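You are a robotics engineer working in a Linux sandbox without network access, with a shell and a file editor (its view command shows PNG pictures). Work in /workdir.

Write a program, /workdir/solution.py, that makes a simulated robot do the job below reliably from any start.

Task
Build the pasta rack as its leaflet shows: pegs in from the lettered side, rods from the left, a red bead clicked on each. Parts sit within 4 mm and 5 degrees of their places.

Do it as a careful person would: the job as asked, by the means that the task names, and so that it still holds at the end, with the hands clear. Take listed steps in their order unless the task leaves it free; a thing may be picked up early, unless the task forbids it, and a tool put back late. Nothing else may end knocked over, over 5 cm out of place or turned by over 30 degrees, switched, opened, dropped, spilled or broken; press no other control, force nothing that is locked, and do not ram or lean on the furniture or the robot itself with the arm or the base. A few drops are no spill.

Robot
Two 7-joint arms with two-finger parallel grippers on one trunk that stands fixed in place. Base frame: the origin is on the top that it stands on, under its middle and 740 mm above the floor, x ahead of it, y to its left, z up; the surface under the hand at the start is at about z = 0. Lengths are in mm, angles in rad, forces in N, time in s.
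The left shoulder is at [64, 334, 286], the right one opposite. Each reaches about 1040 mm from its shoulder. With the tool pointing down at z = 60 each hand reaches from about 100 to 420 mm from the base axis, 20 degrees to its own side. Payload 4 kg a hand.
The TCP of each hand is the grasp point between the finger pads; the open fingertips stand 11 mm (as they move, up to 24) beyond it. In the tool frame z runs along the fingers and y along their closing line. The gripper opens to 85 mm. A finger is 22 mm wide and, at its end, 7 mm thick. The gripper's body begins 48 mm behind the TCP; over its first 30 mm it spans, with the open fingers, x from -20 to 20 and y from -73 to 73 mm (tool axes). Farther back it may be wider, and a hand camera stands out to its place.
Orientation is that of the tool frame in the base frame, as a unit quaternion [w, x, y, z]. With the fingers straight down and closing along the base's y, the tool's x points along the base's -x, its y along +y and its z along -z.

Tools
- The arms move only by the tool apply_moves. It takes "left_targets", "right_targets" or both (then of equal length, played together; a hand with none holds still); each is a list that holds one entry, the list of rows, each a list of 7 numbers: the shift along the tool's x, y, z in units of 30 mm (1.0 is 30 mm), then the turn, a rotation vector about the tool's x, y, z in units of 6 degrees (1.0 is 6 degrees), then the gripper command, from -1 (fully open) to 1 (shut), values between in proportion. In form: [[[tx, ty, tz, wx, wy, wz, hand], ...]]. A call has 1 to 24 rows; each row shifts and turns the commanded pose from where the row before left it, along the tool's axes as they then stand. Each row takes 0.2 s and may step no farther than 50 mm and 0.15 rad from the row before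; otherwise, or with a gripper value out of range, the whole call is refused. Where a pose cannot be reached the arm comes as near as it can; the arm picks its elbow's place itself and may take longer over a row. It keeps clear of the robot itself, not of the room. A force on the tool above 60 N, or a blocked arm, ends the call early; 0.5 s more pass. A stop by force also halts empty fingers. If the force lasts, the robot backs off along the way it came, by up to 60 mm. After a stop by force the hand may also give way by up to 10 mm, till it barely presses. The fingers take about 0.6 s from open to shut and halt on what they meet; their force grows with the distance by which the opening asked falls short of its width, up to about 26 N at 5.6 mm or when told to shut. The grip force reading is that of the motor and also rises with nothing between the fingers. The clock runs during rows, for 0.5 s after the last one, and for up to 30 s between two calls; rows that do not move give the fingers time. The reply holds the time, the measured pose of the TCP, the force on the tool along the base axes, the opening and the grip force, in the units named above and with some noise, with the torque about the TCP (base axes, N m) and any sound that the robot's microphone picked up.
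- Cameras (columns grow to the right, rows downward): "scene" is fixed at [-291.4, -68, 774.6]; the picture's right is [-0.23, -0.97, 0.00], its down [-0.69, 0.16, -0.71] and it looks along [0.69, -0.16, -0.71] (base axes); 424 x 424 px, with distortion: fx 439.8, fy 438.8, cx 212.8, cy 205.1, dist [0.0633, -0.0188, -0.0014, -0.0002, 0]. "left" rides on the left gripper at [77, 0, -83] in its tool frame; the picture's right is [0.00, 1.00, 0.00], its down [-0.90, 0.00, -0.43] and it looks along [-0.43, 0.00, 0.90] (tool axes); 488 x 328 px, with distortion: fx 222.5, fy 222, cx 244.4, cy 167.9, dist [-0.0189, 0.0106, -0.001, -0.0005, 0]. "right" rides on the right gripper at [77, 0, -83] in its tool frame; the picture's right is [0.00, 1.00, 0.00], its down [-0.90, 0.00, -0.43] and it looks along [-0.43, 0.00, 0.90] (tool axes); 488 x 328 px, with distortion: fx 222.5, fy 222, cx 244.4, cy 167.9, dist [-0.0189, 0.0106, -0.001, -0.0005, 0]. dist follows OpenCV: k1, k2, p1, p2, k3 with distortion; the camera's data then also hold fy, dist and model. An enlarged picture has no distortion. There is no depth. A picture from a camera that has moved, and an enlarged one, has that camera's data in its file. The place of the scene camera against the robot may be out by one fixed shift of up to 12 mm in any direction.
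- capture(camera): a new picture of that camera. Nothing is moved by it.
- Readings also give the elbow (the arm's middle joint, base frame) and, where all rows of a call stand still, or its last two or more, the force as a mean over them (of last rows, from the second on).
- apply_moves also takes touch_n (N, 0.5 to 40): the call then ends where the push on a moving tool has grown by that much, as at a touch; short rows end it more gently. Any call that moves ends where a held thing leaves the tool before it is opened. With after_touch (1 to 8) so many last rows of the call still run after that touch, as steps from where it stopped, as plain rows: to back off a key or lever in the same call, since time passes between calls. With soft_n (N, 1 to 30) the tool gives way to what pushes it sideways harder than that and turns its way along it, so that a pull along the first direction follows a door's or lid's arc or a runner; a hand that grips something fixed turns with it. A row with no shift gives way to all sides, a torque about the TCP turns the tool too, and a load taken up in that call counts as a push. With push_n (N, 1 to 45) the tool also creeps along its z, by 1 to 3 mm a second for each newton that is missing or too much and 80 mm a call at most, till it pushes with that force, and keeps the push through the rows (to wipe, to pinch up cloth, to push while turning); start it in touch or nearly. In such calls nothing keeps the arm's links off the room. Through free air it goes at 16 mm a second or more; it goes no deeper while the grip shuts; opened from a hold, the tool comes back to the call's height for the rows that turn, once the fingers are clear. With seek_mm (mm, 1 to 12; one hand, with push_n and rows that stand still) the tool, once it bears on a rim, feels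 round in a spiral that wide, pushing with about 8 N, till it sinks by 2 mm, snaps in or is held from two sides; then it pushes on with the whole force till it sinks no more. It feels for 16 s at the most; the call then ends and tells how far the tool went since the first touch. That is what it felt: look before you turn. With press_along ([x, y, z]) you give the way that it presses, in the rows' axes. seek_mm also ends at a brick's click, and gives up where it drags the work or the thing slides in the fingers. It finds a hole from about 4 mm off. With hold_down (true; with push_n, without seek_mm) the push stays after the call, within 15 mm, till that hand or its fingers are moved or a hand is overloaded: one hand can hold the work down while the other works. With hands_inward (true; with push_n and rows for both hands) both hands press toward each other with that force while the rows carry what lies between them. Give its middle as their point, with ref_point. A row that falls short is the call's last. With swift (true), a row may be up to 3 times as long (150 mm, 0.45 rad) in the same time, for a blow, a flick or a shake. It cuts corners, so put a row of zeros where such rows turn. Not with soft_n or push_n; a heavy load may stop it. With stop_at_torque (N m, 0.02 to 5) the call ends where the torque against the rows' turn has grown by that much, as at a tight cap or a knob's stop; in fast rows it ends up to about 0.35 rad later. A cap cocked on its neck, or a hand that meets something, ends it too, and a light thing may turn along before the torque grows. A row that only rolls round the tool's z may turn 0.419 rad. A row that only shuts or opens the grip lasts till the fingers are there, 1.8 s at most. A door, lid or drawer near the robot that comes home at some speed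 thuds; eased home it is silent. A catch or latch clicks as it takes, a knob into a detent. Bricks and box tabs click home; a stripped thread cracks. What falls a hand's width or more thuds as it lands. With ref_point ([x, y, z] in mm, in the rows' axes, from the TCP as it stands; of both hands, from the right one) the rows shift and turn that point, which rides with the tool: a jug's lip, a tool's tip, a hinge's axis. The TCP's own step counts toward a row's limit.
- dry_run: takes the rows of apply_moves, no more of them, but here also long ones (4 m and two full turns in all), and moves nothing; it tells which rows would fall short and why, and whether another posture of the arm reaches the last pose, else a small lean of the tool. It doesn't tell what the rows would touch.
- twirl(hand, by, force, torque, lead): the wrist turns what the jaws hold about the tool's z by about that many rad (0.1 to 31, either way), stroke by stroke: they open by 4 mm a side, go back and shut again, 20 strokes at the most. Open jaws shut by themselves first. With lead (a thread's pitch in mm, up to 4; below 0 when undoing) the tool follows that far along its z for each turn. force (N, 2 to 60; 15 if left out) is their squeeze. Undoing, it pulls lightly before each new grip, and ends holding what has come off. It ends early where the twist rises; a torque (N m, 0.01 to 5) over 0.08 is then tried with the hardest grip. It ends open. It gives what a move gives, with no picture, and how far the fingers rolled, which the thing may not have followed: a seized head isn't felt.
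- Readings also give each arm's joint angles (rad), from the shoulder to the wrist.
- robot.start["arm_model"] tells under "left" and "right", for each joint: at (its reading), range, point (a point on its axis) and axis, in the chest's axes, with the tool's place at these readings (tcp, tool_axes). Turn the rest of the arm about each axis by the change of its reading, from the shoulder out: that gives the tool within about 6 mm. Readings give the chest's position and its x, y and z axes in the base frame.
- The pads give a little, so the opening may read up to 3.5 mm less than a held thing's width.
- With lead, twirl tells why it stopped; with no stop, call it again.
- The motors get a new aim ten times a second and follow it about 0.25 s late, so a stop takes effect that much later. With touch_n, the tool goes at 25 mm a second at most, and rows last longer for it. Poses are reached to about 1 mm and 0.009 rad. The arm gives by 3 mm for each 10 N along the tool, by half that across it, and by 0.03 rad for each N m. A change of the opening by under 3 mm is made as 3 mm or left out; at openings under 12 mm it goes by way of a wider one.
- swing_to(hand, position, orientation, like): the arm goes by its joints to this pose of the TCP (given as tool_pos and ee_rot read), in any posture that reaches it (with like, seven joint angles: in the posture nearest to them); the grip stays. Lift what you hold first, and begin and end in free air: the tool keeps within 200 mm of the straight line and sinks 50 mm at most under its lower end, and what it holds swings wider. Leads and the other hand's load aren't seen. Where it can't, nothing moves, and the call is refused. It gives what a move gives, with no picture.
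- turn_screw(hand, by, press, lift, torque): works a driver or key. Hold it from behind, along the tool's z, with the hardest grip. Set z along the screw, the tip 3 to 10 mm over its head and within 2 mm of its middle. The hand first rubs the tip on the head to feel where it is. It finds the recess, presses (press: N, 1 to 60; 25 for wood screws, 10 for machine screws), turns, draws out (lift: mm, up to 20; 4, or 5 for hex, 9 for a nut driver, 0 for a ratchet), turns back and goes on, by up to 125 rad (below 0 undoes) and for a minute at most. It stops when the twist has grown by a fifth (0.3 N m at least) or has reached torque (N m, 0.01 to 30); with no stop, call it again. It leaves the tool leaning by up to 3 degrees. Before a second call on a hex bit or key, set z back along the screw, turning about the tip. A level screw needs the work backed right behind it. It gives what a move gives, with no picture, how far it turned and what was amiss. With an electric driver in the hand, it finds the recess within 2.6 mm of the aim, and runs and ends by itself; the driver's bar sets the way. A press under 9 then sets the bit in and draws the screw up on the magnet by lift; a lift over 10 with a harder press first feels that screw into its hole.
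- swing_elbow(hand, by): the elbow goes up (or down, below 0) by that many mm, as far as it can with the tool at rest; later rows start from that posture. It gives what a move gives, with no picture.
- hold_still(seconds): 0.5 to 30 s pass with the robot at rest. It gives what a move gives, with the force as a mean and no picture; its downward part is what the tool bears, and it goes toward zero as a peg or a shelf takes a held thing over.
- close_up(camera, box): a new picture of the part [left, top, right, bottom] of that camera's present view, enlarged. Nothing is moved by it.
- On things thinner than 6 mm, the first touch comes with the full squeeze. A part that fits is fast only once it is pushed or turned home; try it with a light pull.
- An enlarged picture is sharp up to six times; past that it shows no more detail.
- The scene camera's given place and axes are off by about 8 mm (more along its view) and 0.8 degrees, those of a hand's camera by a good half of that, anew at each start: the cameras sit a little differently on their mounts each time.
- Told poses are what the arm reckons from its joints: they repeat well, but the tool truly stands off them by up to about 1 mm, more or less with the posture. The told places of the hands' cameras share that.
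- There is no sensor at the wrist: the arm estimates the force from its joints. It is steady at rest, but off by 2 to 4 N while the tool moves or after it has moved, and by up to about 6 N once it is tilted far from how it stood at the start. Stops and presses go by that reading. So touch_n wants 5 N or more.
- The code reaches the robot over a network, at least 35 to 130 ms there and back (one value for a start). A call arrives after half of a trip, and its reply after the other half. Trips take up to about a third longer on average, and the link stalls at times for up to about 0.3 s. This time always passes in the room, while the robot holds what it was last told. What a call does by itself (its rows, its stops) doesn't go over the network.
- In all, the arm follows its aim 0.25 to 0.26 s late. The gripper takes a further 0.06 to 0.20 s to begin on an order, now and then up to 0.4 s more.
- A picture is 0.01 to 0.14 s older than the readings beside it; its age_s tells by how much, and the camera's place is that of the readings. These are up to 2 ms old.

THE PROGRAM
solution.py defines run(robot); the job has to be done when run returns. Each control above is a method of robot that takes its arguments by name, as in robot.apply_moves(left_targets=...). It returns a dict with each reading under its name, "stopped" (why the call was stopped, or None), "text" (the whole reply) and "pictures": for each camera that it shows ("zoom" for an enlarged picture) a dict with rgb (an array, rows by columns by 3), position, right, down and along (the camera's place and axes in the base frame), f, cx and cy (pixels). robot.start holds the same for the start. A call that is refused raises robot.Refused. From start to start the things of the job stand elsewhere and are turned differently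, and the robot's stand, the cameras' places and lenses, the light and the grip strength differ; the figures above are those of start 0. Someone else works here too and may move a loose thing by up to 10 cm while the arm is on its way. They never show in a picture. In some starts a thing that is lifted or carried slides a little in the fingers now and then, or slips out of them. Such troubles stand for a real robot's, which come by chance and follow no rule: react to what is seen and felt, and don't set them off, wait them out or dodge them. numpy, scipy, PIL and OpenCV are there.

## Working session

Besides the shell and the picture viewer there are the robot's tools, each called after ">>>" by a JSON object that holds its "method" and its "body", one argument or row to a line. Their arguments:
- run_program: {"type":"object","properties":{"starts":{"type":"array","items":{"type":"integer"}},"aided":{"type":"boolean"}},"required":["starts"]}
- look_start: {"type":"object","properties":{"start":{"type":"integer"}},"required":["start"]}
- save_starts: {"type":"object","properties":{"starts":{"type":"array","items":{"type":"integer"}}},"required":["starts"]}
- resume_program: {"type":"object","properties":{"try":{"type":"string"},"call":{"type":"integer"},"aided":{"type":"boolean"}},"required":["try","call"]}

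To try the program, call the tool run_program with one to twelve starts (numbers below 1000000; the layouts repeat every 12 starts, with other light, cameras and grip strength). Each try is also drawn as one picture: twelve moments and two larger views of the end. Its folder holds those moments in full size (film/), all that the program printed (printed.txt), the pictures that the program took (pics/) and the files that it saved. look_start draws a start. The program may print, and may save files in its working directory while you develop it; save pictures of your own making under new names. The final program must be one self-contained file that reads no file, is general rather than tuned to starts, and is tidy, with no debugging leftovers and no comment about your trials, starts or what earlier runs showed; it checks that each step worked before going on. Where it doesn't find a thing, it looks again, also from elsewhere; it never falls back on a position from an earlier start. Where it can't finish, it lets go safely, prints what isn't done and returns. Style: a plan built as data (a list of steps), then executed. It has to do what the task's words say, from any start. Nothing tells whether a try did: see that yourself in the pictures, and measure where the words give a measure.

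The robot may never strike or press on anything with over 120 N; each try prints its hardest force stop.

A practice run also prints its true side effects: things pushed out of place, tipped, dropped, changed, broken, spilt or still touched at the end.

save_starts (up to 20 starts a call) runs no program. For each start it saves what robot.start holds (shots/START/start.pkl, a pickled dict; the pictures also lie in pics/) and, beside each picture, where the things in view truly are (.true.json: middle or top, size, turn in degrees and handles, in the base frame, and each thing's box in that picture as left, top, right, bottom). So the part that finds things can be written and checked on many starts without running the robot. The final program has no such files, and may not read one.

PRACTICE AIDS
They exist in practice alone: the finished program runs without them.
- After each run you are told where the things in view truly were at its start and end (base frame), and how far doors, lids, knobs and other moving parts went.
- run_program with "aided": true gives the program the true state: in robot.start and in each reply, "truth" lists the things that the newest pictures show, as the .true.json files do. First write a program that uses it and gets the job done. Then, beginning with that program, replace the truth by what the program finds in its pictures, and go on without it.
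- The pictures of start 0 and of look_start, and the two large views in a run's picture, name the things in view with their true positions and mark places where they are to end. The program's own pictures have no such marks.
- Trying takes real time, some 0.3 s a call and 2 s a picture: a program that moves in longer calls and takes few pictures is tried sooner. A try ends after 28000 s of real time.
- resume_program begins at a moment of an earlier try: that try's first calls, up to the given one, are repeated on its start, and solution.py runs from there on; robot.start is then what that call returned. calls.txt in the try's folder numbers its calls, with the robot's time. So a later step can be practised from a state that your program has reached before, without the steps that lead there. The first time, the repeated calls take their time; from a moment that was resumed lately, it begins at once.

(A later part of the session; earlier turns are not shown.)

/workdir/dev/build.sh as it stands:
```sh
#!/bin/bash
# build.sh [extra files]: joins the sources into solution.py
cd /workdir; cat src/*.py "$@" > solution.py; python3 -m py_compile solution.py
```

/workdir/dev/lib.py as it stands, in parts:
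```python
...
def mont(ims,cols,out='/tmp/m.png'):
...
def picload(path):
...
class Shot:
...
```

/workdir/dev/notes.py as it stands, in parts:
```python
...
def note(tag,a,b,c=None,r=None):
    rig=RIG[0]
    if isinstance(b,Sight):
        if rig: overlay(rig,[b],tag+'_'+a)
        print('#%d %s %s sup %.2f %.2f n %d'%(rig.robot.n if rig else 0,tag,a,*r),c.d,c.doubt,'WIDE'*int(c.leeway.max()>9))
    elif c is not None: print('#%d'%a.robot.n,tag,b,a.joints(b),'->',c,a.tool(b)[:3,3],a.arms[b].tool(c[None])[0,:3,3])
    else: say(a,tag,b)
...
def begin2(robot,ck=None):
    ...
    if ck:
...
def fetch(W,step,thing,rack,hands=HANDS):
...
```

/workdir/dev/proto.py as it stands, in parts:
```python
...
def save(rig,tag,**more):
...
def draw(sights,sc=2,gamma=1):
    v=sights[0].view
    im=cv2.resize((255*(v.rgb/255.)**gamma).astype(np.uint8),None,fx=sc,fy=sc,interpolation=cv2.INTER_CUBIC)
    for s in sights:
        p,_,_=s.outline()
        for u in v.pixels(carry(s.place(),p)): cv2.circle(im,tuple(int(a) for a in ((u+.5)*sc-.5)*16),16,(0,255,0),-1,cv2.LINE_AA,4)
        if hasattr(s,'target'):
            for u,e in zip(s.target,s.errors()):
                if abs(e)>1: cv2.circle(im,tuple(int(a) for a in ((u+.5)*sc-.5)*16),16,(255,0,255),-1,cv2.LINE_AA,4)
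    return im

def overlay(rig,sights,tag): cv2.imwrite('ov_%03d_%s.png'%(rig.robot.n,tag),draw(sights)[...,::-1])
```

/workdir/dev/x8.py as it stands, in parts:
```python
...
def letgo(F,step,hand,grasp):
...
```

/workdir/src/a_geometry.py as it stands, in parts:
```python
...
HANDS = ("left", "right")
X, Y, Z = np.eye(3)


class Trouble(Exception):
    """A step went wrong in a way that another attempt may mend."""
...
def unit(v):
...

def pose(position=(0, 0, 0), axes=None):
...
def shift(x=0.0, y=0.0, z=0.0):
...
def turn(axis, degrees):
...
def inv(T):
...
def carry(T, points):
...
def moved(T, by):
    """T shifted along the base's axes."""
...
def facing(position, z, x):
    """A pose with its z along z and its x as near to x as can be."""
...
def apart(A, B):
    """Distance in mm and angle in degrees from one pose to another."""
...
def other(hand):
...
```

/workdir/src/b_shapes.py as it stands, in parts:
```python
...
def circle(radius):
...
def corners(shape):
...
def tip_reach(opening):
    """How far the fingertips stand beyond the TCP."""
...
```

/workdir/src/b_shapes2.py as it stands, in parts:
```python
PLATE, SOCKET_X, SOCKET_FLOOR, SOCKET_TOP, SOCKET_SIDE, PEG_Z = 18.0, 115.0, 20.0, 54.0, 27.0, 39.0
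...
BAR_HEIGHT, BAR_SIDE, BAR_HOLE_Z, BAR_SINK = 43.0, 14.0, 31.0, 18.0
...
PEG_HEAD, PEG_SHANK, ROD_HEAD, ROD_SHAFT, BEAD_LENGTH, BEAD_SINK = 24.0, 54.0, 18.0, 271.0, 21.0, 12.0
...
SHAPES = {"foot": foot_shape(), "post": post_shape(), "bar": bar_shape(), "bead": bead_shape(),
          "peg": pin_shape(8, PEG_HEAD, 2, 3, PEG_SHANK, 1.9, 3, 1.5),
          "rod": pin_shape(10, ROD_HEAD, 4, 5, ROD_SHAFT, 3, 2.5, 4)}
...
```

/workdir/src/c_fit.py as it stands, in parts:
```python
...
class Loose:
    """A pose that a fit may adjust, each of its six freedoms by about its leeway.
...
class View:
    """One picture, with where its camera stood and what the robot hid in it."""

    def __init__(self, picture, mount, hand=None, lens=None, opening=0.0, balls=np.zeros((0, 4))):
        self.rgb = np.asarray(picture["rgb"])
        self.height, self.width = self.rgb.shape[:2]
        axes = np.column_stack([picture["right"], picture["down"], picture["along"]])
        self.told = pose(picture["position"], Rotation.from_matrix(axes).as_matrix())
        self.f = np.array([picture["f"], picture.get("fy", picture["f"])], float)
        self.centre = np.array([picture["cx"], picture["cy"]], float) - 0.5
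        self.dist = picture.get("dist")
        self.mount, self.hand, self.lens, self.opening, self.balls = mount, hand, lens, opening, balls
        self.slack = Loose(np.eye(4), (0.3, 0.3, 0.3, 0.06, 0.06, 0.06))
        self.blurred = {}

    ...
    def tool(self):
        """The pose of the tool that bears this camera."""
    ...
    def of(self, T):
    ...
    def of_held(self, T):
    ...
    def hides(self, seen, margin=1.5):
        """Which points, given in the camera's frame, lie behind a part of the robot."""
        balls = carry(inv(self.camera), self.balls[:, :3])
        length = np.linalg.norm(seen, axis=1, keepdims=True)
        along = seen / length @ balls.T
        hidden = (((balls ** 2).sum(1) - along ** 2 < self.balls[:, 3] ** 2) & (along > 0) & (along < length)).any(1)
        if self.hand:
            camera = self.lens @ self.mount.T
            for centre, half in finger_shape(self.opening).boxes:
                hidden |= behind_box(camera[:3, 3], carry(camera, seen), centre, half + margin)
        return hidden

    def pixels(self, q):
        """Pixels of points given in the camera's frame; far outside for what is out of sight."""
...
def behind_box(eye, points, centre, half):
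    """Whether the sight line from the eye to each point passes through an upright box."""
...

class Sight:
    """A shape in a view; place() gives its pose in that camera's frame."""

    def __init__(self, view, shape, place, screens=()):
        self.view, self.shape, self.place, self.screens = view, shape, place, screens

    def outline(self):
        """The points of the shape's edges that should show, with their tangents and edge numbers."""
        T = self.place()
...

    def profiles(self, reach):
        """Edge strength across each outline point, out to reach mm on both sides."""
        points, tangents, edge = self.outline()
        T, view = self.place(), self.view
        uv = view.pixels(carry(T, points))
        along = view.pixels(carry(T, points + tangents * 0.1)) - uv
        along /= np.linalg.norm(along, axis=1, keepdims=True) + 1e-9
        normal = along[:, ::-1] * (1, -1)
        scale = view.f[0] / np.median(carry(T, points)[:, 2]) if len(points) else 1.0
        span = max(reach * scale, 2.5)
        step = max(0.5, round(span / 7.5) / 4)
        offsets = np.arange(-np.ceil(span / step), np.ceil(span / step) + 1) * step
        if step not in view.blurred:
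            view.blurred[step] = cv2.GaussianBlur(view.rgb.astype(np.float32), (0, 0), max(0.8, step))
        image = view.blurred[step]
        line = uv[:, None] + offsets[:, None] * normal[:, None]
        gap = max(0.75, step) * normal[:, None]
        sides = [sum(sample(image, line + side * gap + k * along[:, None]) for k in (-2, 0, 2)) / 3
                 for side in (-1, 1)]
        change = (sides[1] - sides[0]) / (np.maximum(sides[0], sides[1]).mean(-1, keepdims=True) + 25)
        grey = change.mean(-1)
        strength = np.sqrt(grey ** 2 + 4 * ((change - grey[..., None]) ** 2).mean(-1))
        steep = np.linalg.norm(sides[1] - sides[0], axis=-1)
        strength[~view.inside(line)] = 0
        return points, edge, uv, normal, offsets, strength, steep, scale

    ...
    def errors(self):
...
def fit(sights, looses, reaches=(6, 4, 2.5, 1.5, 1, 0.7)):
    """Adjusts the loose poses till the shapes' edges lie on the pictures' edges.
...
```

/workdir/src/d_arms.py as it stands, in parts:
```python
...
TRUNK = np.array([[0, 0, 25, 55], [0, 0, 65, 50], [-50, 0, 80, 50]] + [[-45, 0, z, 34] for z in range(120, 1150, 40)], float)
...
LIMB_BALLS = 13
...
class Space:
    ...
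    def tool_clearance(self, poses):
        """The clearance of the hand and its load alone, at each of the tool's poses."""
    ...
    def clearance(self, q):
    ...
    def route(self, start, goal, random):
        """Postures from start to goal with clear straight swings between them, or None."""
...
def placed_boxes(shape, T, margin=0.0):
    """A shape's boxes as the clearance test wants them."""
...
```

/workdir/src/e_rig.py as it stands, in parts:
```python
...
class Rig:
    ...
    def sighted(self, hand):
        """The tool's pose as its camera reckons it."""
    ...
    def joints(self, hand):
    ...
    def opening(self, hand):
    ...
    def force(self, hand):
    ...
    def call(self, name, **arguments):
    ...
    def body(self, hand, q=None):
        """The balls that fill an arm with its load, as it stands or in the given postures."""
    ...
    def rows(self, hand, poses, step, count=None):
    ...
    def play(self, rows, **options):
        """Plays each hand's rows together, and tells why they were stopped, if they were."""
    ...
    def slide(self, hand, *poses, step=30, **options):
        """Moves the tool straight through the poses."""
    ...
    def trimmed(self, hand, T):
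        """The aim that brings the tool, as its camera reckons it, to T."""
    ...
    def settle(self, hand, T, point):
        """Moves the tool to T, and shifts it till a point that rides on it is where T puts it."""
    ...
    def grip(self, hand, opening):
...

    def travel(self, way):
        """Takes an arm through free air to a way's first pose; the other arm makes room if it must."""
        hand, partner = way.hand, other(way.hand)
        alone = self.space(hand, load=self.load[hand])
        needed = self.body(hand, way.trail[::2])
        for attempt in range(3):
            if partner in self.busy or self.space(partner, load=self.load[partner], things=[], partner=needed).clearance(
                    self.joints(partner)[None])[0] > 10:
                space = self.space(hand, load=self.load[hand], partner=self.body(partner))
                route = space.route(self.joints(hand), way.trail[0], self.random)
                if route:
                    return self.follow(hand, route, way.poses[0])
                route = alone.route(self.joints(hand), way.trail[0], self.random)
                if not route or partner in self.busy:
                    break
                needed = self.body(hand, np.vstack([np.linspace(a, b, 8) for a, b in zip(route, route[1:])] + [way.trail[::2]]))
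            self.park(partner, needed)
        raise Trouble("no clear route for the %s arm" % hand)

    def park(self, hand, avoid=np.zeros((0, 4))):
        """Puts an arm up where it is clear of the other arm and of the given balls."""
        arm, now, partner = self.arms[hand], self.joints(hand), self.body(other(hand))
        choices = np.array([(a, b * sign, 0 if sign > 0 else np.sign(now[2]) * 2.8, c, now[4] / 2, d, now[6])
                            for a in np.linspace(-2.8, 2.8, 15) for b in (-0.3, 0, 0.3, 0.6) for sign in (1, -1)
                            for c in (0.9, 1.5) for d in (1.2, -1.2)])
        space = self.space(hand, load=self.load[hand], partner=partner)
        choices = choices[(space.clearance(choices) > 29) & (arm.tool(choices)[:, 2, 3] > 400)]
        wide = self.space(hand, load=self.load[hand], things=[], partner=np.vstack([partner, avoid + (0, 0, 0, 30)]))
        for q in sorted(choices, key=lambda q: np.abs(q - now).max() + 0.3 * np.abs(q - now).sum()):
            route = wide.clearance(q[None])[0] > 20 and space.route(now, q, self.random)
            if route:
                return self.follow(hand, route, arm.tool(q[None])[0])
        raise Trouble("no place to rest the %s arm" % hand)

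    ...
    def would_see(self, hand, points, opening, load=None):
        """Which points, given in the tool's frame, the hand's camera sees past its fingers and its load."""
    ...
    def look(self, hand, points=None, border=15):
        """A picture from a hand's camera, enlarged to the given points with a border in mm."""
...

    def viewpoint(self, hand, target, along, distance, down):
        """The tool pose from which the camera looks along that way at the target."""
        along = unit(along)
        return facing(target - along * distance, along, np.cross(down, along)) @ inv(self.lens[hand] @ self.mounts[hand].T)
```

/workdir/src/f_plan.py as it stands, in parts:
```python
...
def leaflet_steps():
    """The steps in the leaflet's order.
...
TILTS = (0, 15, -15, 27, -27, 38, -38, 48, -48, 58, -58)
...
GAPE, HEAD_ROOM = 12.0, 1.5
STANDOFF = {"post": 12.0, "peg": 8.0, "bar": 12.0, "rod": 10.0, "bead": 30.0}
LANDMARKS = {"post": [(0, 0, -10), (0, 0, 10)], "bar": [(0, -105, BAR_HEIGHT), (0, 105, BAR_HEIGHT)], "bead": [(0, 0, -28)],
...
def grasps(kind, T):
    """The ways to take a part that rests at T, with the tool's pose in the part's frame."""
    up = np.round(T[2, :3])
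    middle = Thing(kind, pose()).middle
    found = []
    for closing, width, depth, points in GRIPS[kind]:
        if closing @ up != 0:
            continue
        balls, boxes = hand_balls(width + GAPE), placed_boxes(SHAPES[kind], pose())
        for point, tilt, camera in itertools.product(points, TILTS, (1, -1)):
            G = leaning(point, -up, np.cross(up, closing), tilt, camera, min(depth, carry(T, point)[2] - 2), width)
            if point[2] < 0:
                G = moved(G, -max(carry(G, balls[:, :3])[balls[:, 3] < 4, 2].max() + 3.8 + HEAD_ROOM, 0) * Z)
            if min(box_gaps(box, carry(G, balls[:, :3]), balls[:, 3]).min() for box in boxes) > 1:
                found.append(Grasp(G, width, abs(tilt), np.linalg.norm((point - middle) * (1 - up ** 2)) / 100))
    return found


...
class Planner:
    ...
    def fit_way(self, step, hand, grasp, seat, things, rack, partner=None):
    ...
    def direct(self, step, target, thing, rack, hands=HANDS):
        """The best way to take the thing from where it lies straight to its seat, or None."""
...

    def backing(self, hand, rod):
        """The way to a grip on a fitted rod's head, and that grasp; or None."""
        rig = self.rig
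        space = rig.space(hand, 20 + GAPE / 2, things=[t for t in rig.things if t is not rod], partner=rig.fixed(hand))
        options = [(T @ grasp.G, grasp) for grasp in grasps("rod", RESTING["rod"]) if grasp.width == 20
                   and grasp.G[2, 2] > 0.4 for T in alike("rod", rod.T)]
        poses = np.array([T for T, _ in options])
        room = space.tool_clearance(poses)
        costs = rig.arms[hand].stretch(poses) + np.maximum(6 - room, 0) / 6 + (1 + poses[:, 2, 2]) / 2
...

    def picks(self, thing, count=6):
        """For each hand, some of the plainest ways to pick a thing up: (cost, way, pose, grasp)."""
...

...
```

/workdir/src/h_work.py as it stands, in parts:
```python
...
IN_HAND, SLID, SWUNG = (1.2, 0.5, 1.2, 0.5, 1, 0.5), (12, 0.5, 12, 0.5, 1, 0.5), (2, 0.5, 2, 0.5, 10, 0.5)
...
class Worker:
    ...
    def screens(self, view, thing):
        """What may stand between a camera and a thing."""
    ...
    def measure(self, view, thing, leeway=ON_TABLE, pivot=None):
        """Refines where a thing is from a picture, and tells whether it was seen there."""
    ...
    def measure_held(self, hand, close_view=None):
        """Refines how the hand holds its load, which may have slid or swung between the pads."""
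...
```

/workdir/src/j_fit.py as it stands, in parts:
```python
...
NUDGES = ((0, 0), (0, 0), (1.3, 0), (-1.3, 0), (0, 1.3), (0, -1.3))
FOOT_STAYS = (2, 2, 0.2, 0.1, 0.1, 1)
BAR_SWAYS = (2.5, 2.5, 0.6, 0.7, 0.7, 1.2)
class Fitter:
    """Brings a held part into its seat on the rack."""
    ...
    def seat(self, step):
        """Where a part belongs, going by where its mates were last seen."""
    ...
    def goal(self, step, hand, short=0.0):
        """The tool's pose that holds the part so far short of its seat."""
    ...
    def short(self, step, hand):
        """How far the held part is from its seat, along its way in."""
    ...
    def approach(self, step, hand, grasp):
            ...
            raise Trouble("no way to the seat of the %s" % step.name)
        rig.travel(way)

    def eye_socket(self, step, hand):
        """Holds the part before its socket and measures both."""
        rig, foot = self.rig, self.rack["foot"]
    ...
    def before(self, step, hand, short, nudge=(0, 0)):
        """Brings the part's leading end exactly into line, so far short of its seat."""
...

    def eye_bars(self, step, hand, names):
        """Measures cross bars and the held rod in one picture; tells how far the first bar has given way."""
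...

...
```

```bash
cd /workdir && cat > /tmp/t2.py <<'EOF'
exec(open('/workdir/dev/lib.py').read()); exec(open('/workdir/dev/proto.py').read()); exec(open('/workdir/dev/notes.py').read())
rig,t,W,more=begin2(Shot(10),'runs/022_start10/ck_done5.pkl')
g=[g for g in grasps('rod',t[7].T) if g.width==20 and g.tilt==27 and g.G[2,2]>0 and g.G[2,0]<0][0]
ims=[]
for name in ('151_zoom','155_zoom'):
    v=View(picload('runs/023_start10/pics/'+name),rig.mounts['left'],'left',rig.lens['left'],19.6)
    L=Loose(inv(g.G),IN_HAND,shift(z=tip_reach(20)-9)); s=Sight(v,SHAPES['rod'],lambda:v.of_held(L.T))
    for reach in (6,4,2.5,1.5,1,.7):
        r=fit([s],[L],(reach,)); k=s.points[:,2]>267
        print(reach,r,L.d,s.scale); print('   ',s.errors()[k],s.trust[k])
        if reach in (6,): ims.append(draw([s],6)[1200:1900,1200:1800])
mont(ims,2)
EOF
python3 /tmp/t2.py 2>&1 | grep -v Warn
```

```text
6 Fit(support=np.float64(0.822276768956502), weakest=np.float64(0.7482230704541888), count=162) [-0.67 -0.18 -0.29 -0.13  0.09 -0.25] 2.0423997207150717
    [-0.76 -0.47  0.16  0.46  0.64 -0.63 -1.06 -0.78 -0.87] [1. 1. 1. 1. 1. 1. 1. 1. 1.]
4 Fit(support=np.float64(0.8316517046932276), weakest=np.float64(0.7732301331469779), count=162) [-0.65 -0.2  -0.31 -0.13  0.07 -0.25] 2.0410578016412035
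    [-0.86 -0.54 -0.08  0.44  0.59 -0.69 -0.89 -0.97 -0.97] [1. 1. 1. 1. 1. 1. 1. 1. 1.]
2.5 Fit(support=np.float64(0.8467931688128949), weakest=np.float64(0.7997725362773402), count=162) [-0.63 -0.19 -0.33 -0.13  0.1  -0.25] 2.041535177381675
    [-1.1  -0.8  -0.31  0.27  0.52 -0.65 -1.01 -1.15 -1.16] [1. 1. 1. 1. 1. 1. 1. 1. 1.]
1.5 Fit(support=np.float64(0.8290661151376836), weakest=np.float64(0.49751596678284304), count=162) [-0.59 -0.18 -0.42 -0.12  0.31 -0.24] 2.041325097156908
    [-2.65 -2.21 -1.41 -0.41  0.2  -1.22 -1.91 -2.43 -2.73] [1. 1. 1. 1. 1. 1. 1. 1. 1.]
1 Fit(support=np.float64(0.8251970946845779), weakest=np.float64(0.23570356161099915), count=162) [-0.55 -0.17 -0.5  -0.11  0.59 -0.21] 2.039254945628061
    [-0.36 -4.14 -2.64 -1.19 -0.03 -1.91 -2.84  0.   -0.3 ] [0. 1. 1. 1. 1. 1. 1. 0. 0.]
0.7 Fit(support=np.float64(0.8324574909865485), weakest=np.float64(0.3154668044903306), count=162) [-0.56 -0.17 -0.5  -0.11  0.6  -0.2 ] 2.036201480293616
    [ 1.68  1.7  -2.18 -0.48  0.21 -0.27  1.68  1.68 -0.31] [0.  0.  1.  1.  1.  1.  0.  0.  0.2]
6 Fit(support=np.float64(0.929984912248807), weakest=np.float64(0.3881143607719467), count=162) [-0.84 -0.2  -0.09 -0.07  0.44 -0.13] 2.0423997207150717
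    [-6.11 -2.44 -1.32 -0.36  0.63 -0.7  -2.41 -3.55 -3.65] [1. 1. 1. 1. 1. 1. 1. 1. 1.]
4 Fit(support=np.float64(0.9384944516358091), weakest=np.float64(0.2258574292937303), count=162) [-0.66 -0.19 -0.4  -0.05  0.95 -0.1 ] 2.033700567583588
    [-7.07 -5.69 -3.68 -1.51 -0.01 -1.24 -2.98 -6.53 -7.51] [1. 1. 1. 1. 1. 1. 1. 1. 1.]
2.5 Fit(support=np.float64(0.9424651800280281), weakest=np.float64(0.31219222378225886), count=162) [-0.6  -0.19 -0.52 -0.04  1.21 -0.09] 2.0299272602363954
    [ 2.97  3.18 -2.96 -1.18  0.02 -0.94 -2.49 -4.25 -1.41] [0.   0.   1.   1.   1.   1.   1.   1.   0.21]
1.5 Fit(support=np.float64(0.9489280449942238), weakest=np.float64(0.4220435096597651), count=162) [-0.6  -0.18 -0.51 -0.05  1.2  -0.09] 2.0275494538798506
    [ 3.35  3.24 -1.37 -0.44  0.23 -0.35 -1.58  2.84  0.02] [0.   0.   1.   1.   1.   1.   1.   0.   0.22]
1 Fit(support=np.float64(0.9473966253431235), weakest=np.float64(0.4249187169922847), count=162) [-0.6  -0.18 -0.51 -0.05  1.19 -0.09] 2.0276896735703676
    [ 1.8   2.29 -1.34 -0.46  0.22 -0.38 -1.52  1.79 -0.62] [0.   0.   1.   1.   1.   1.   1.   0.   0.22]
0.7 Fit(support=np.float64(0.9537609321532561), weakest=np.float64(0.4185915587036678), count=162) [-0.6  -0.18 -0.51 -0.05  1.2  -0.09] 2.0277349367251953
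    [ 2.19  2.19 -1.46 -0.52  0.21 -0.39 -1.59  1.7  -0.09] [0.   0.   1.   1.   1.   1.   1.   0.   0.22]
```

View /tmp/m.png

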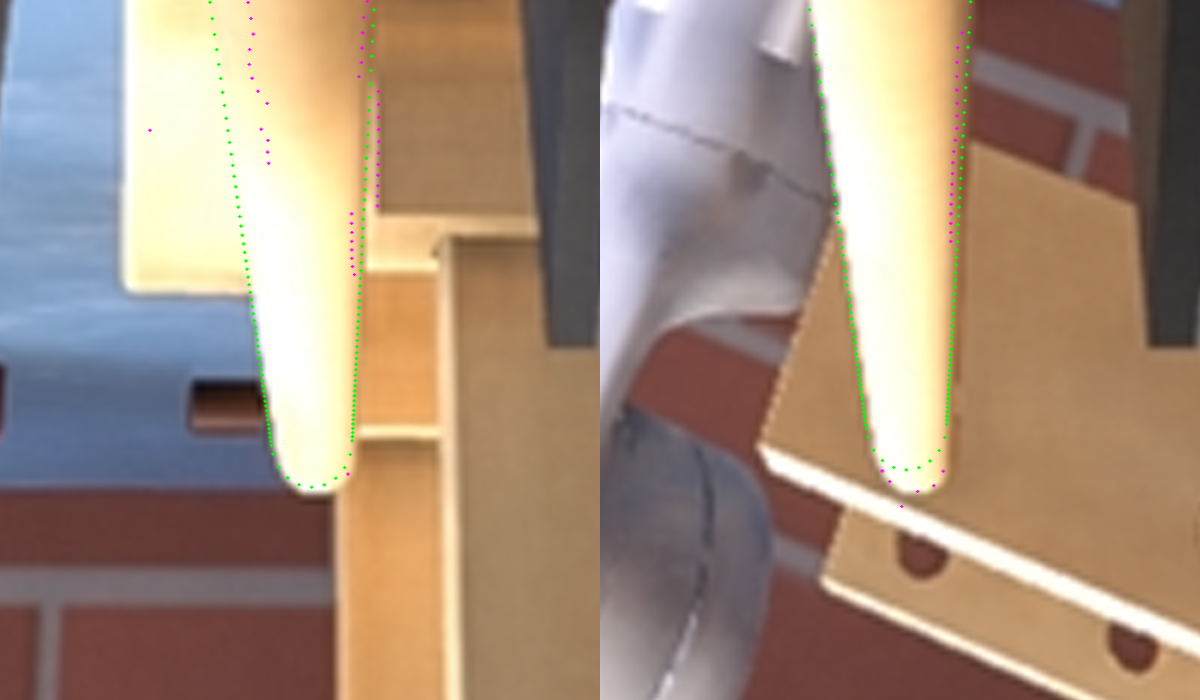

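```bash
cd /workdir && python3 - <<'EOF'
p='src/c_fit.py'; s=open(p).read()
old=s[s.index("    def profiles(self, reach):"):s.index("        along /= np.linalg.norm(along")]
new='''    def profiles(self, reach):
        """Edge strength across each outline point, out to reach mm on both sides.

        A cylinder's sides are referred to its axis, as its apparent width says little about its distance.
        """
        rim, tangents, edge = self.outline()
        points = np.where(((edge < 0) & (tangents[:, 2] > 0.999))[:, None], rim * Z, rim)
        T, view = self.place(), self.view
        uv, anchor = view.pixels(carry(T, rim)), view.pixels(carry(T, points))
        along = view.pixels(carry(T, points + tangents * 0.1)) - anchor
'''
s=s.replace(old,new).replace("return points, edge, uv, normal, offsets, strength, steep, scale","return points, edge, anchor, normal, offsets, strength, steep, scale")
s=s.replace('''        balls = carry(inv(self.camera), self.balls[:, :3])
        length = np.linalg.norm(seen, axis=1, keepdims=True)
        along = seen / length @ balls.T
        hidden = (((balls ** 2).sum(1) - along ** 2 < self.balls[:, 3] ** 2) & (along > 0) & (along < length)).any(1)
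''','''        hidden = behind_balls(self.camera[:3, 3], carry(self.camera, seen), self.balls)
''')
s=s.replace('''class Sight:''','''def behind_balls(eye, points, balls):
    """Whether the sight line from the eye to each point passes through one of the balls."""
    centres, length = balls[:, :3] - eye, np.linalg.norm(points - eye, axis=1, keepdims=True)
    along = (points - eye) / length @ centres.T
    return (((centres ** 2).sum(1) - along ** 2 < balls[:, 3] ** 2) & (along > 0) & (along < length)).any(1)


class Sight:''')
s=s.replace("balls=np.zeros((0, 4))","balls=NO_BALLS")
open(p,'w').write(s)

p='src/a_geometry.py'; s=open(p).read()
s=s.replace("X, Y, Z = np.eye(3)\n","X, Y, Z = np.eye(3)\nNO_BALLS = np.zeros((0, 4))\n")
open(p,'w').write(s)

p='src/e_rig.py'; s=open(p).read()
s=s.replace('''    def travel(self, way):
        """Takes an arm through free air to a way's first pose; the other arm makes room if it must."""''','''    def travel(self, way, clear=NO_BALLS):
        """Takes an arm through free air to a way's first pose; the other arm makes room for it and for the balls given."""''')
s=s.replace("needed = self.body(hand, way.trail[::2])","needed = np.vstack([self.body(hand, way.trail[::2]), clear])")
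s=s.replace("needed = self.body(hand, np.vstack([np.linspace(a, b, 8) for a, b in zip(route, route[1:])] + [way.trail[::2]]))",
 "needed = np.vstack([needed] + [self.body(hand, np.linspace(a, b, 8)) for a, b in zip(route, route[1:])])")
old=s[s.index("    def viewpoint(self"):]
s=s.replace(old,'''    def viewpoint(self, hand, target, along, distance, down, raised=0):
        """The tool pose from which the camera looks along that way at the target, raised by so many degrees in the picture."""
        camera = facing(target - unit(along) * distance, along, np.cross(down, along)) @ turn(X, -raised)
        return camera @ inv(self.lens[hand] @ self.mounts[hand].T)

    def in_view(self, hand, T, q, points, balls):
        """Whether the hand's camera would see all the points from the tool pose T, past the robot and the leaflet."""
        eye = carry(T, self.lens[hand][:3, 3])
        balls = [balls, TRUNK] + [arm.column for arm in self.arms.values()] + ([] if q is None else [self.body(hand, q[None])[:LIMB_BALLS]])
        hidden = behind_balls(eye, points, np.vstack(balls))
        for thing in self.things:
            for frame, half, _ in placed_boxes(thing.shape, thing.T) if thing.kind == "leaflet" else ():
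                hidden |= behind_box(carry(frame, eye), carry(frame, points), 0, half)
        return not hidden.any() and self.would_see(hand, carry(inv(T), points), self.opening(hand), self.load[hand]).all()

    def vantage(self, hand, points, distances, slopes=(50, 68, 86), avoid=NO_BALLS, dislike=lambda along: 0):
        """The way to a pose from which the hand's camera sees the points, or None."""
        fixed = self.fixed(hand)
        fixed, middle, options = NO_BALLS if fixed is None else fixed, (points.min(0) + points.max(0)) / 2, []
        space = self.space(hand, load=self.load[hand], partner=np.vstack([fixed, avoid + (0, 0, 0, 10)]))
        for slope, bearing, distance in itertools.product(slopes, range(0, 360, 30), distances):
            axes = (turn(Z, bearing) @ turn(Y, slope))[:3, :3]
            for down in (axes[:, 2], -axes[:, 2], axes[:, 1], -axes[:, 1]):
                T = self.viewpoint(hand, middle, axes[:, 0], distance, down, 14)
                far, angle = apart(self.tool(hand), T)
                options.append((dislike(axes[:, 0]) + distance / min(distances) + far / 600 + angle / 180, T))
        poses = np.array([T for _, T in options])
        stretch, ways = self.arms[hand].stretch(poses), []
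        costs = np.array([cost for cost, _ in options]) + stretch
        for k in np.argsort(costs):
            if stretch[k] < 1 and self.in_view(hand, poses[k], None, points, fixed) and space.tool_clearance(poses[k:k + 1])[0] > 20:
                way = self.way(hand, [poses[k]], space)
                if way and self.in_view(hand, poses[k], way.trail[0], points, fixed):
                    ways.append(way._replace(cost=way.cost + 2 * costs[k]))
                if len(ways) == 5:
                    break
        return min(ways, key=lambda way: way.cost, default=None)

    def watch(self, hand, points, distances, avoid=NO_BALLS, **options):
        """Brings the hand's camera to where it sees the points, and tells whether there is such a place."""
        T, q, partner = self.tool(hand), self.joints(hand), self.body(other(hand))
        eye = carry(T, self.lens[hand][:3, 3])
        if not options and np.linalg.norm(eye - points.mean(0)) < 1.15 * max(distances) and self.in_view(hand, T, q, points, partner):
            if self.space(hand, load=self.load[hand], things=[], partner=np.vstack([partner, avoid])).clearance(q[None])[0] > 5:
                return True
        way = self.vantage(hand, points, distances, avoid=avoid, **options)
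        if way:
            eye = carry(way.poses[0], self.lens[hand][:3, 3])
            lines = np.linspace(points, eye, 8).reshape(-1, 3)
            self.travel(way, np.column_stack([lines, np.full(len(lines), 10)]))
            self.call("hold_still", seconds=0.5)
        return bool(way)
''')
s=s.replace("def park(self, hand, avoid=np.zeros((0, 4))):","def park(self, hand, avoid=NO_BALLS):")
open(p,'w').write(s)

p='src/f_plan.py'; s=open(p).read()
old=s[s.index("    def backing(self"):s.index("    def picks(self")]
s=s.replace(old,'''    def pressing(self, hand, end, things, avoid=NO_BALLS):
        """The way for shut fingertips to press on a round end, along the z of its pose; or None."""
        rig, fixed = self.rig, self.rig.fixed(hand)
        space = rig.space(hand, 0, things=things, partner=avoid if fixed is None else np.vstack([fixed, avoid]))
        leans = [(lean, roll) for lean in (0, 25, -25, 40, -40, 55, -55) for roll in range(0, 360, 20)]
        poses = np.array([end @ turn(Z, roll) @ shift(z=-3.8) @ turn(Y, lean) @ shift(7.5 * np.sign(lean), 0, 3.5 - tip_reach(0))
                          for lean, roll in leans])
        stretch = np.maximum(*(rig.arms[hand].stretch(pose(-way * end[:3, 2]) @ poses) for way in (0, 40)))
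        costs, ways = stretch + np.abs(leans)[:, 0] / 80 + (1 + poses[:, 2, 2]) / 2, []
        for k in np.argsort(costs):
            back = moved(poses[k], -35 * end[:3, 2])
            if stretch[k] < 1 and rig.would_see(hand, carry(inv(back) @ end, [(0, 0, 0), (0, 0, 15)]), 0).all():
                way = rig.way(hand, [back, moved(poses[k], -3 * end[:3, 2])], space)
                ways += [way._replace(poses=[back, poses[k]], cost=way.cost + 2 * costs[k])] if way else []
            if len(ways) == 4:
                break
        return min(ways, key=lambda way: way.cost, default=None)

''')
s=s.replace('''        for point, tilt, camera in itertools.product(points, TILTS, (1, -1)):''','''        for point, tilt, camera in itertools.product(points, TILTS, (1, -1)):''')
open(p,'w').write(s)

p='src/j_fit.py'; s=open(p).read()
old=s[s.index("    def eye_bars(self"):]
s=s.replace(old,'''    def track(self, hand):
        """Measures the foot from a hand's camera; what stands on it is taken to have moved with it."""
        foot = self.rack["foot"]
        was = foot.T
        seen = self.worker.measure(self.rig.look(hand, carry(foot.T, corners(foot.shape)), 40), foot, FOOT_STAYS)
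        for part in self.rack.values():
            part.T = part.T if part is foot else foot.T @ inv(was) @ part.T
        return seen

    def hole(self, step, name):
        return self.rack[name].T @ shift(-BAR_SIDE, step.seat[1, 3], BAR_HOLE_Z)

    def eye_bar(self, hand, name):
        bar = self.rack[name]
        view = self.rig.look(hand, carry(bar.T, corners(bar.shape)), 35)
        return self.worker.measure(view, bar, BAR_SWAYS, bar.T @ shift(z=BAR_HOLE_Z))

    def eye_rod(self, step, hand, name):
        """Measures the held rod's tip against a hole, from both hands at once."""
        rig, bar, hole = self.rig, self.rack[name], self.hole(step, name)
        rod, H = rig.load[hand]
        rod.T = rig.sighted(hand) @ H
        marks = np.array([carry(rod.T, ROD_SHAFT * Z), hole[:3, 3]])
        near, far = rig.look(hand, marks, 35), rig.look(other(hand), np.vstack([marks, carry(bar.T, corners(bar.shape))]), 25)
        far.slack = Loose(pose(), (2, 2, 2, 0.2, 0.2, 0.2))
        held, sway = Loose(H, IN_HAND, self.worker.pinch[hand]), Loose(bar.T, BAR_SWAYS, hole)
        sights = [Sight(view, bar.shape, lambda view=view: view.of(sway.T), self.worker.screens(view, bar)) for view in (near, far)]
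        sights += [Sight(view, rod.shape, lambda view=view: view.of(near.tool @ held.T), self.worker.screens(view, rod))
                   for view in (near, far)]
        result = fit(sights, [held, sway, far.slack], (4, 2.5, 1.5, 1, 0.7))
        note("near", "rod", sights[::2], held, result); note("far", "bar", sights[1::2], sway, result)
        if result.good:
            bar.T, rig.load[hand] = sway.T, (rod, held.T)

    def rod_line(self, step, hand, entered):
        """The rod's seat; once it has entered, on the line from where it passes the left bar."""
        left, right = (self.hole(step, name)[:3, 3] for name in step.mates)
        if entered:
            rod = self.rig.sighted(hand) @ self.rig.load[hand][1]
            left = carry(rod, carry(inv(rod), left) * Z)
        return facing(left, right - left, self.seat(step)[:3, 0])

    def thread(self, step, hand):
        """Feeds a rod through the left bar and then the right one, while the other hand's camera watches."""
        rig, helper = self.rig, other(hand)

        def advance(entered, short, nudge=(0, 0), **options):
            line, H = self.rod_line(step, hand, entered), rig.load[hand][1]
            T = line @ turn(np.cross(Z, (*nudge, 0)), entered * 0.25) @ shift(*np.multiply(nudge, not entered), -short) @ inv(H)
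            return rig.slide(hand, rig.trimmed(hand, T), **options) if options else rig.settle(hand, T, carry(H, ROD_SHAFT * Z))

        for entered, name in enumerate(step.mates):
            face = step.depth - entered * 2 * SOCKET_X
            for nudge in NUDGES:
                advance(entered, face + 36, step=5, touch_n=12)
                note("before", rig, hand)
                self.track(helper)
                self.eye_bar(helper, name)
                self.eye_rod(step, hand, name)
                print("off", carry(inv(self.hole(step, name)) @ rig.sighted(hand) @ rig.load[hand][1], ROD_SHAFT * Z))
                start = advance(entered, face + 6, 1.5 * np.array(nudge))
                print("off", carry(inv(self.hole(step, name)) @ rig.sighted(hand) @ rig.load[hand][1], ROD_SHAFT * Z))
                self.eye_bar(helper, name)
                was, way = self.hole(step, name), self.seat(step)[:3, 2]
                stopped = rig.slide(hand, moved(start, 14 * way), step=3, touch_n=7)
                note("entered", rig, hand)
                self.eye_bar(helper, name)
                given = (inv(was) @ self.hole(step, name))[0, 3]
                print("given", given)
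                if not stopped and given < 3.5:
                    break
                rig.slide(hand, moved(start, -5 * way), step=4)
            else:
                raise Trouble("%s does not go into the %s" % (step.name, name))
        advance(True, -0.5, step=4, touch_n=9)
        note("home", rig, hand)

    def eye_rod_end(self, step, hand, name):
        """Measures a cross bar and the rod that stands out of it."""
        bar, rod = self.rack[name], self.rack[step.mates[0]]
        view = self.rig.look(hand, carry(bar.T, corners(bar.shape)), 25)
        seen = self.worker.measure(view, bar, BAR_SWAYS, bar.T @ shift(z=BAR_HOLE_Z))
        left, right = (self.hole(step, side + " cross bar")[:3, 3] for side in HANDS)
        rod.T = facing(left, right - left, rod.T[:3, 0])
        return seen, view

    def click(self, step, hand, trail):
        """Sets a bead on its rod's tip and presses it home against the other hand's fingertips."""
        rig, helper, rod = self.rig, other(hand), self.rack[step.mates[0]]
        rig.grip(helper, 0)
        way = self.planner.pressing(helper, rod.T @ shift(z=-ROD_HEAD), rig.things, rig.body(hand, trail[::2]))
        if not way:
            raise Trouble("no way to hold %s against its bead" % step.mates[0])
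        G = inv(rod.T) @ way.poses[1]
        rig.travel(way)
        rig.call("hold_still", seconds=0.5)
        self.eye_rod_end(step, helper, "left cross bar")
        rig.slide(helper, rig.trimmed(helper, rod.T @ shift(z=-10) @ G), step=10)
        rig.slide(helper, rig.trimmed(helper, rod.T @ shift(z=0.5) @ G), step=3, touch_n=8)
        note("backed", rig, helper)
        rig.slide(hand, self.goal(step, hand, step.depth + STANDOFF["bead"]), step=10)
        for nudge in NUDGES:
            seen, view = self.eye_rod_end(step, hand, "right cross bar")
            self.worker.measure_held(hand, view)
            start, along = self.before(step, hand, step.depth + 4, nudge), rod.T[:3, 2]
            rig.slide(hand, moved(start, -along * (step.depth + 6)), step=2, touch_n=6)
            note("set %.1f" % self.short(step, hand), rig, hand); note("other", rig, helper)
            if self.short(step, hand) < step.depth - 2:
                break
            rig.slide(hand, moved(start, along * 26), step=6)
        for k in range(14):
            rig.play({h: rig.rows(h, [moved(rig.aim[h], along * sign)], 5, 2) for h, sign in ((hand, -1), (helper, 1))})
            note("press %.1f" % self.short(step, hand), rig, hand); note("other", rig, helper)
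            if "click" in rig.reading["text"] or rig.force(hand) @ along > 40:
                break
        rig.look(hand)
        rig.play({h: rig.rows(h, [moved(rig.aim[h], -along * sign * max(abs(rig.force(h) @ along) * 0.2, 0.5))], 5, 2) for h, sign in ((hand, -1), (helper, 1))})
        note("eased %.1f" % self.short(step, hand), rig, hand)
        rig.slide(helper, moved(rig.aim[helper], -35 * along), step=12)
''')
s=s.replace('''        rig.travel(way)

    def eye_socket''','''        rig.travel(way)
        return way

    def eye_socket''')
s=s.replace('''STANDOFF''','STANDOFF')
open(p,'w').write(s)
p='src/f_plan.py'; s=open(p).read()
s=s.replace('"rod": 10.0, "bead": 30.0','"rod": 20.0, "bead": 30.0')
open(p,'w').write(s)
p='dev/notes.py'; s=open(p).read()
s=s.replace('''    if isinstance(b,Sight):
        if rig: overlay(rig,[b],tag+'_'+a)''','''    if isinstance(b,(Sight,list)):
        if rig: overlay(rig,b if isinstance(b,list) else [b],tag+'_'+a)''')
open(p,'w').write(s)
p='dev/proto.py'; s=open(p).read()
s=s.replace('''        if hasattr(s,'target'):
            for u,e in zip(s.target,s.errors()):
                if abs(e)>1: cv2.circle(im,tuple(int(a) for a in ((u+.5)*sc-.5)*16),16,(255,0,255),-1,cv2.LINE_AA,4)
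''','')
open(p,'w').write(s)
EOF
cat > dev/x13.py <<'EOF'
def run(robot):
    rig,t,W,more=begin2(robot,'/workdir/runs/022_start10/ck_done5.pkl'); F=Fitter(W); F.rack={n:t[i] for n,i in more['rack'].items()}; S=leaflet_steps()
    for k,th in ((6,t[7]),(7,t[8]),(8,t[9])):
        st=S[k]; hand,g=fetch(F,st,th)
        way=F.approach(st,hand,g); rig.busy={hand}
        pts=np.array([carry(F.hole(st,n),(x,0,z)) for n in st.mates for x,z in ((-40,0),(28,12))]+[F.rack['foot'].middle])
        print('watch',rig.watch(other(hand),pts,(300,380),avoid=rig.body(hand,way.trail[::2])),rig.tool(other(hand))[:3].T)
        W.measure_held(hand)
        F.thread(st,hand); rig.busy=set()
        letgo(F,st,hand,g)
        save(rig,'done%d'%k,W,rack={n:t.index(x) for n,x in F.rack.items()})
    for k,th in ((11,t[14]),(12,t[13])):
        st=S[k]; hand,g=fetch(F,st,th)
        way=F.approach(st,hand,g); rig.busy={hand}
        F.click(st,hand,way.trail); rig.busy=set()
        letgo(F,st,hand,g)
        save(rig,'done%d'%k,W,rack={n:t.index(x) for n,x in F.rack.items()})
EOF
cat > /tmp/t1.py <<'EOF'
exec(open('/workdir/dev/lib.py').read()); exec(open('/workdir/dev/proto.py').read()); exec(open('/workdir/dev/notes.py').read())
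rig,t,W,more=begin2(Shot(10),'runs/022_start10/ck_done5.pkl')
F=Fitter(W); F.rack={n:t[i] for n,i in more['rack'].items()}; P=W.planner; S=leaflet_steps()
for k in range(6,11):
    st=S[k]; t0=time.time(); d=P.direct(st,F.seat(st),t[k+1],list(F.rack.values())); print(st.name,d and (d[1].hand,d[3].tilt,d[3].G[:3,2]),time.time()-t0)
    way=P.fit_way(st,'left',d[3],F.seat(st),rig.things,list(F.rack.values()))
    pts=np.array([carry(F.hole(st,n),(x,0,z)) for n in st.mates for x,z in ((-40,0),(28,12))]+[F.rack['foot'].middle])
    t0=time.time(); v=rig.vantage('right',pts,(300,380),avoid=rig.body('left',way.trail[::2])); print(v and v.poses[0][:3].T.ravel(),time.time()-t0)
    t[k+1].T=F.seat(st); F.rack[st.name]=t[k+1]
for k in range(11,16):
    st=S[k]
    for b in t[12:17]:
        t0=time.time(); d=P.direct(st,F.seat(st),b,list(F.rack.values())); print(st.name,d and (d[1].hand,d[3].tilt,(F.seat(st)@d[3].G)[:3,2],(F.seat(st)@d[3].G)[:3,0]),time.time()-t0)
    t0=time.time(); w=P.pressing('left',F.rack[st.mates[0]].T@shift(z=-ROD_HEAD),rig.things); print(w and w.poses[1][:3].T.ravel(),time.time()-t0)
EOF
python3 /tmp/t1.py
```

```text
rod 1 ('left', 27, array([-0.84,  0.3 ,  0.45])) 0.4076211452484131
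[  0.56   0.81   0.19   0.8   -0.47  -0.38  -0.22   0.36  -0.91 293.33 -17.63 413.79] 0.16981005668640137
rod 2 ('left', 27, array([-0.84,  0.3 ,  0.45])) 0.35811543464660645
[  0.86   0.47   0.2    0.5   -0.87  -0.07   0.14   0.16  -0.98 213.77  38.49 431.98] 0.2407240867614746
rod 3 ('left', 27, array([-0.89, -0.  ,  0.45])) 0.39060068130493164
[  0.86   0.47   0.2    0.5   -0.87  -0.07   0.14   0.16  -0.98 241.78  35.67 431.74] 0.1722264289855957
rod 4 ('left', 27, array([-0.89, -0.  ,  0.45])) 0.3626394271850586
[  0.86   0.47   0.2    0.5   -0.87  -0.07   0.14   0.16  -0.98 267.78  32.85 431.5 ] 0.1752338409423828
rod 5 ('left', 27, array([-0.89, -0.  ,  0.45])) 0.380126953125
[  0.98  -0.08   0.19  -0.    -0.93  -0.38   0.2    0.37  -0.91 274.23   1.52 338.66] 0.16144537925720215
bead 1 ('right', 38, array([-0.55,  0.83, -0.1 ]), array([0.82, 0.56, 0.14])) 0.5710330009460449
bead 1 ('right', 58, array([-0.7 ,  0.58, -0.42]), array([-0.52, -0.81, -0.27])) 1.2120065689086914
bead 1 ('right', 48, array([-0.6 ,  0.71, -0.37]), array([0.63, 0.7 , 0.34])) 0.6298553943634033
bead 1 ('right', 58, array([-0.7 ,  0.58, -0.42]), array([-0.52, -0.81, -0.27])) 0.8182754516601562
bead 1 ('right', 58, array([-0.7 ,  0.58, -0.42]), array([-0.52, -0.81, -0.27])) 1.298797607421875
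[  0.31  -0.84   0.44  -0.76   0.05   0.64  -0.56  -0.53  -0.63 215.46 231.88 273.97] 0.05597043037414551
bead 2 ('right', 38, array([-0.48,  0.82, -0.31]), array([0.72, 0.57, 0.4 ])) 0.38074493408203125
bead 2 ('right', 58, array([-0.51,  0.57, -0.65]), array([-0.4 , -0.82, -0.41])) 1.1561174392700195
bead 2 ('right', 48, array([-0.6 ,  0.71, -0.37]), array([0.63, 0.7 , 0.34])) 0.6115398406982422
bead 2 ('right', 58, array([-0.51,  0.57, -0.65]), array([-0.4 , -0.82, -0.41])) 0.3390510082244873
bead 2 ('right', 48, array([-0.6 ,  0.71, -0.37]), array([0.63, 0.7 , 0.34])) 0.661717414855957
[  0.45  -0.68   0.59  -0.76   0.05   0.64  -0.46  -0.73  -0.49 256.33 231.81 269.62] 0.05962848663330078
bead 3 ('right', 27, array([-0.38,  0.92, -0.08]), array([0.91, 0.39, 0.16])) 0.4328012466430664
bead 3 ('right', 27, array([-0.38,  0.92, -0.08]), array([-0.91, -0.39, -0.16])) 1.066843032836914
bead 3 ('right', 48, array([-0.43,  0.7 , -0.57]), array([0.48, 0.71, 0.51])) 0.6374044418334961
bead 3 ('right', 48, array([-0.43,  0.7 , -0.57]), array([0.48, 0.71, 0.51])) 0.3612494468688965
bead 3 ('right', 48, array([-0.43,  0.7 , -0.57]), array([0.48, 0.71, 0.51])) 0.3584749698638916
[  0.45  -0.68   0.59  -0.76   0.05   0.64  -0.46  -0.74  -0.49 300.23 228.94 269.11] 0.058782100677490234
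bead 4 ('right', 27, array([-0.33,  0.92, -0.23]), array([0.8 , 0.4 , 0.45])) 0.4389986991882324
bead 4 ('right', 27, array([-0.33,  0.92, -0.23]), array([-0.8 , -0.4 , -0.45])) 0.8495781421661377
bead 4 ('right', 48, array([-0.43,  0.7 , -0.57]), array([0.48, 0.71, 0.51])) 0.640347957611084
bead 4 ('right', 48, array([-0.43,  0.7 , -0.57]), array([0.48, 0.71, 0.51])) 0.38298869132995605
bead 4 ('right', 48, array([-0.43,  0.7 , -0.57]), array([0.48, 0.71, 0.51])) 0.3884010314941406
[ -0.86   0.06   0.5   -0.5    0.04  -0.87  -0.07  -1.    -0.   339.47 226.31 263.03] 0.059515953063964844
bead 5 ('right', 27, array([-0.23,  0.91, -0.35]), array([0.6 , 0.41, 0.68])) 0.5415983200073242
bead 5 ('right', 27, array([-0.23,  0.91, -0.35]), array([-0.6 , -0.41, -0.68])) 0.8643960952758789
bead 5 ('right', 48, array([-0.21,  0.68, -0.7 ]), array([0.28, 0.73, 0.63])) 0.6815955638885498
bead 5 ('right', 48, array([-0.21,  0.68, -0.7 ]), array([0.28, 0.73, 0.63])) 0.38970208168029785
bead 5 ('right', 48, array([-0.21,  0.68, -0.7 ]), array([0.28, 0.73, 0.63])) 0.3707704544067383
[ -0.86   0.06   0.5   -0.5    0.03  -0.87  -0.07  -1.     0.   383.37 223.43 262.52] 0.05262470245361328
```

```bash
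cd /workdir && dev/build.sh dev/proto.py dev/notes.py dev/x8.py dev/x13.py
```

```text
(no output)
```

>>> {"method": "resume_program", "body": {
  "try": "022_start10",
  "call": 110
}}

```text
start 10: the program crashed; ended at 778 s after 377 calls; force stops 0; side effects: pr bead2 is still touched; picture: runs/024_start10/film.png
truly, at the start (base frame, mm): rack foot middle [283.0, 58.0, 27.0], turned -94.0 degrees; rack post middle [521.0, -237.0, 9.0], turned 92.0 degrees; cross bar middle [393.0, -183.0, 22.0], turned 2.0 degrees; locking peg middle [249.0, -380.0, 8.0], turned -95.0 degrees; rack post middle [460.0, -289.0, 9.0], turned 92.0 degrees; cross bar middle [334.0, -255.0, 22.0], turned -6.0 degrees; locking peg middle [324.0, -465.0, 8.0], turned -72.0 degrees; drying rod middle [257.0, 393.0, 19.0], turned 0.0 degrees; drying rod middle [303.0, 392.0, 19.0], turned 0.0 degrees; drying rod middle [349.0, 392.0, 19.0], turned 0.0 degrees; drying rod middle [395.0, 392.0, 19.0], turned 0.0 degrees; drying rod middle [441.0, 392.0, 19.0], turned 0.0 degrees; end bead middle [257.0, -128.0, 11.0], turned -57.0 degrees; end bead middle [88.0, -181.0, 11.0], turned -26.0 degrees; end bead middle [146.0, -208.0, 11.0], turned -114.0 degrees; end bead middle [142.0, -350.0, 11.0], turned -123.0 degrees
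truly, at the end (base frame, mm): rack foot middle [269.0, -127.0, 27.0], turned -94.0 degrees; rack post middle [277.0, -11.0, 135.0], turned 86.0 degrees; cross bar middle [261.0, -242.0, 254.0], turned -93.0 degrees; locking peg middle [249.0, -380.0, 8.0], turned -95.0 degrees; rack post middle [261.0, -242.0, 135.0], turned -94.0 degrees; cross bar middle [277.0, -10.0, 254.0], turned -94.0 degrees; locking peg middle [324.0, -465.0, 8.0], turned -72.0 degrees; drying rod middle [181.0, -112.0, 262.0], turned 176.0 degrees; drying rod middle [225.0, -118.0, 262.0], turned 176.0 degrees; drying rod middle [278.0, 68.0, 257.0], turned -165.0 degrees; drying rod middle [393.0, 392.0, 19.0], turned 0.0 degrees; drying rod middle [439.0, 392.0, 19.0], turned 0.0 degrees; end bead middle [244.0, -287.0, 11.0], turned -52.0 degrees; end bead middle [88.0, -181.0, 11.0], turned -26.0 degrees; end bead middle [145.0, -203.0, 81.0], turned -101.0 degrees; end bead middle [133.0, -302.0, 11.0], turned 43.0 degrees
route for the right arm
direct bead 1 right 58 [ 9.31 -3.39 24.91] [-0.8   0.29 -0.53] [-0.5   0.18  0.85]
TROUBLE no clear route for the right arm
direct bead 1 right 58 [ 9.31 -3.39 24.91] [-0.8   0.29 -0.53] [-0.5   0.18  0.85]
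TROUBLE no clear route for the right arm
direct bead 1 right 58 [ 9.31 -3.39 24.91] [-0.8   0.29 -0.53] [-0.5   0.18  0.85]
TROUBLE no clear route for the right arm
direct bead 1 right 58 [ 9.31 -3.39 24.91] [-0.8   0.29 -0.53] [-0.5   0.18  0.85]
TROUBLE no clear route for the right arm
direct bead 1 right 58 [ 9.31 -3.39 24.91] [-0.8   0.29 -0.53] [-0.5   0.18  0.85]
TROUBLE no clear route for the right arm
direct bead 1 right 58 [ 9.31 -3.39 24.91] [-0.8   0.29 -0.53] [-0.5   0.18  0.85]
TROUBLE no clear route for the right arm
direct bead 1 right 58 [ 9.31 -3.39 24.91] [-0.8   0.29 -0.53] [-0.5   0.18  0.85]
TROUBLE no clear route for the right arm
direct bead 1 right 58 [ 9.31 -3.39 24.91] [-0.8   0.29 -0.53] [-0.5   0.18  0.85]
#467 refused right [-0.02  0.3  -1.54  0.51 -0.5   1.12 -0.59] -> [ 0.17  0.23 -1.25  0.91 -1.28  0.17 -0.4 ] [150.7  92.6 988.6] [ 249.28  190.98 1030.16]
#476 measure bead sup 0.99 0.98 n 76 [-0.07  0.03 -0.02 -0.01 -0.    0.  ] [0.17 0.33 0.3  0.2  0.2  3.  ] 
#479 grip t=758.9 pos [ 143.7 -197.8   24.8] F [-0.2 -1.7  0.8] M [-0.03, -0.1, -0.05] open 21.6 45.2 | None | []
TROUBLE a part slipped out of the fingers
direct bead 1 right 58 [ 9.31 -3.39 24.91] [-0.8   0.29 -0.53] [-0.5   0.18  0.85]
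#488 measure bead sup 0.99 0.99 n 78 [-1.39  5.49 -0.04 -0.01 -0.    0.  ] [0.16 0.31 0.3  0.2  0.2  3.  ] 
#491 grip t=775.2 pos [ 142.8 -191.7   25.2] F [ 0.6 -1.8  0.9] M [-0.02, -0.04, -0.12] open 21.6 44.5 | None | []
#493 lifted t=777.9 pos [ 142.9 -191.5   95.5] F [ 0.5 -0.7 -1.3] M [-0.15, -0.01, -0.16] open 21.6 45.1 | None | []
#494 held bead sup 1.00 1.00 n 34 [ 0.23  0.19  0.84 -0.01  0.41 -0.03] [0.63 0.28 0.83 0.5  0.89 0.49] 
Traceback (most recent call last):
  File "solution.py", line 1824, in run
    way=F.approach(st,hand,g); rig.busy={hand}
  File "solution.py", line 1491, in approach
    rig.travel(way)
    ~~~~~~~~~~^^^^^
  File "solution.py", line 959, in travel
    raise Trouble("no clear route for the %s arm" % hand)
<run_path>.Trouble: no clear route for the right arm
```

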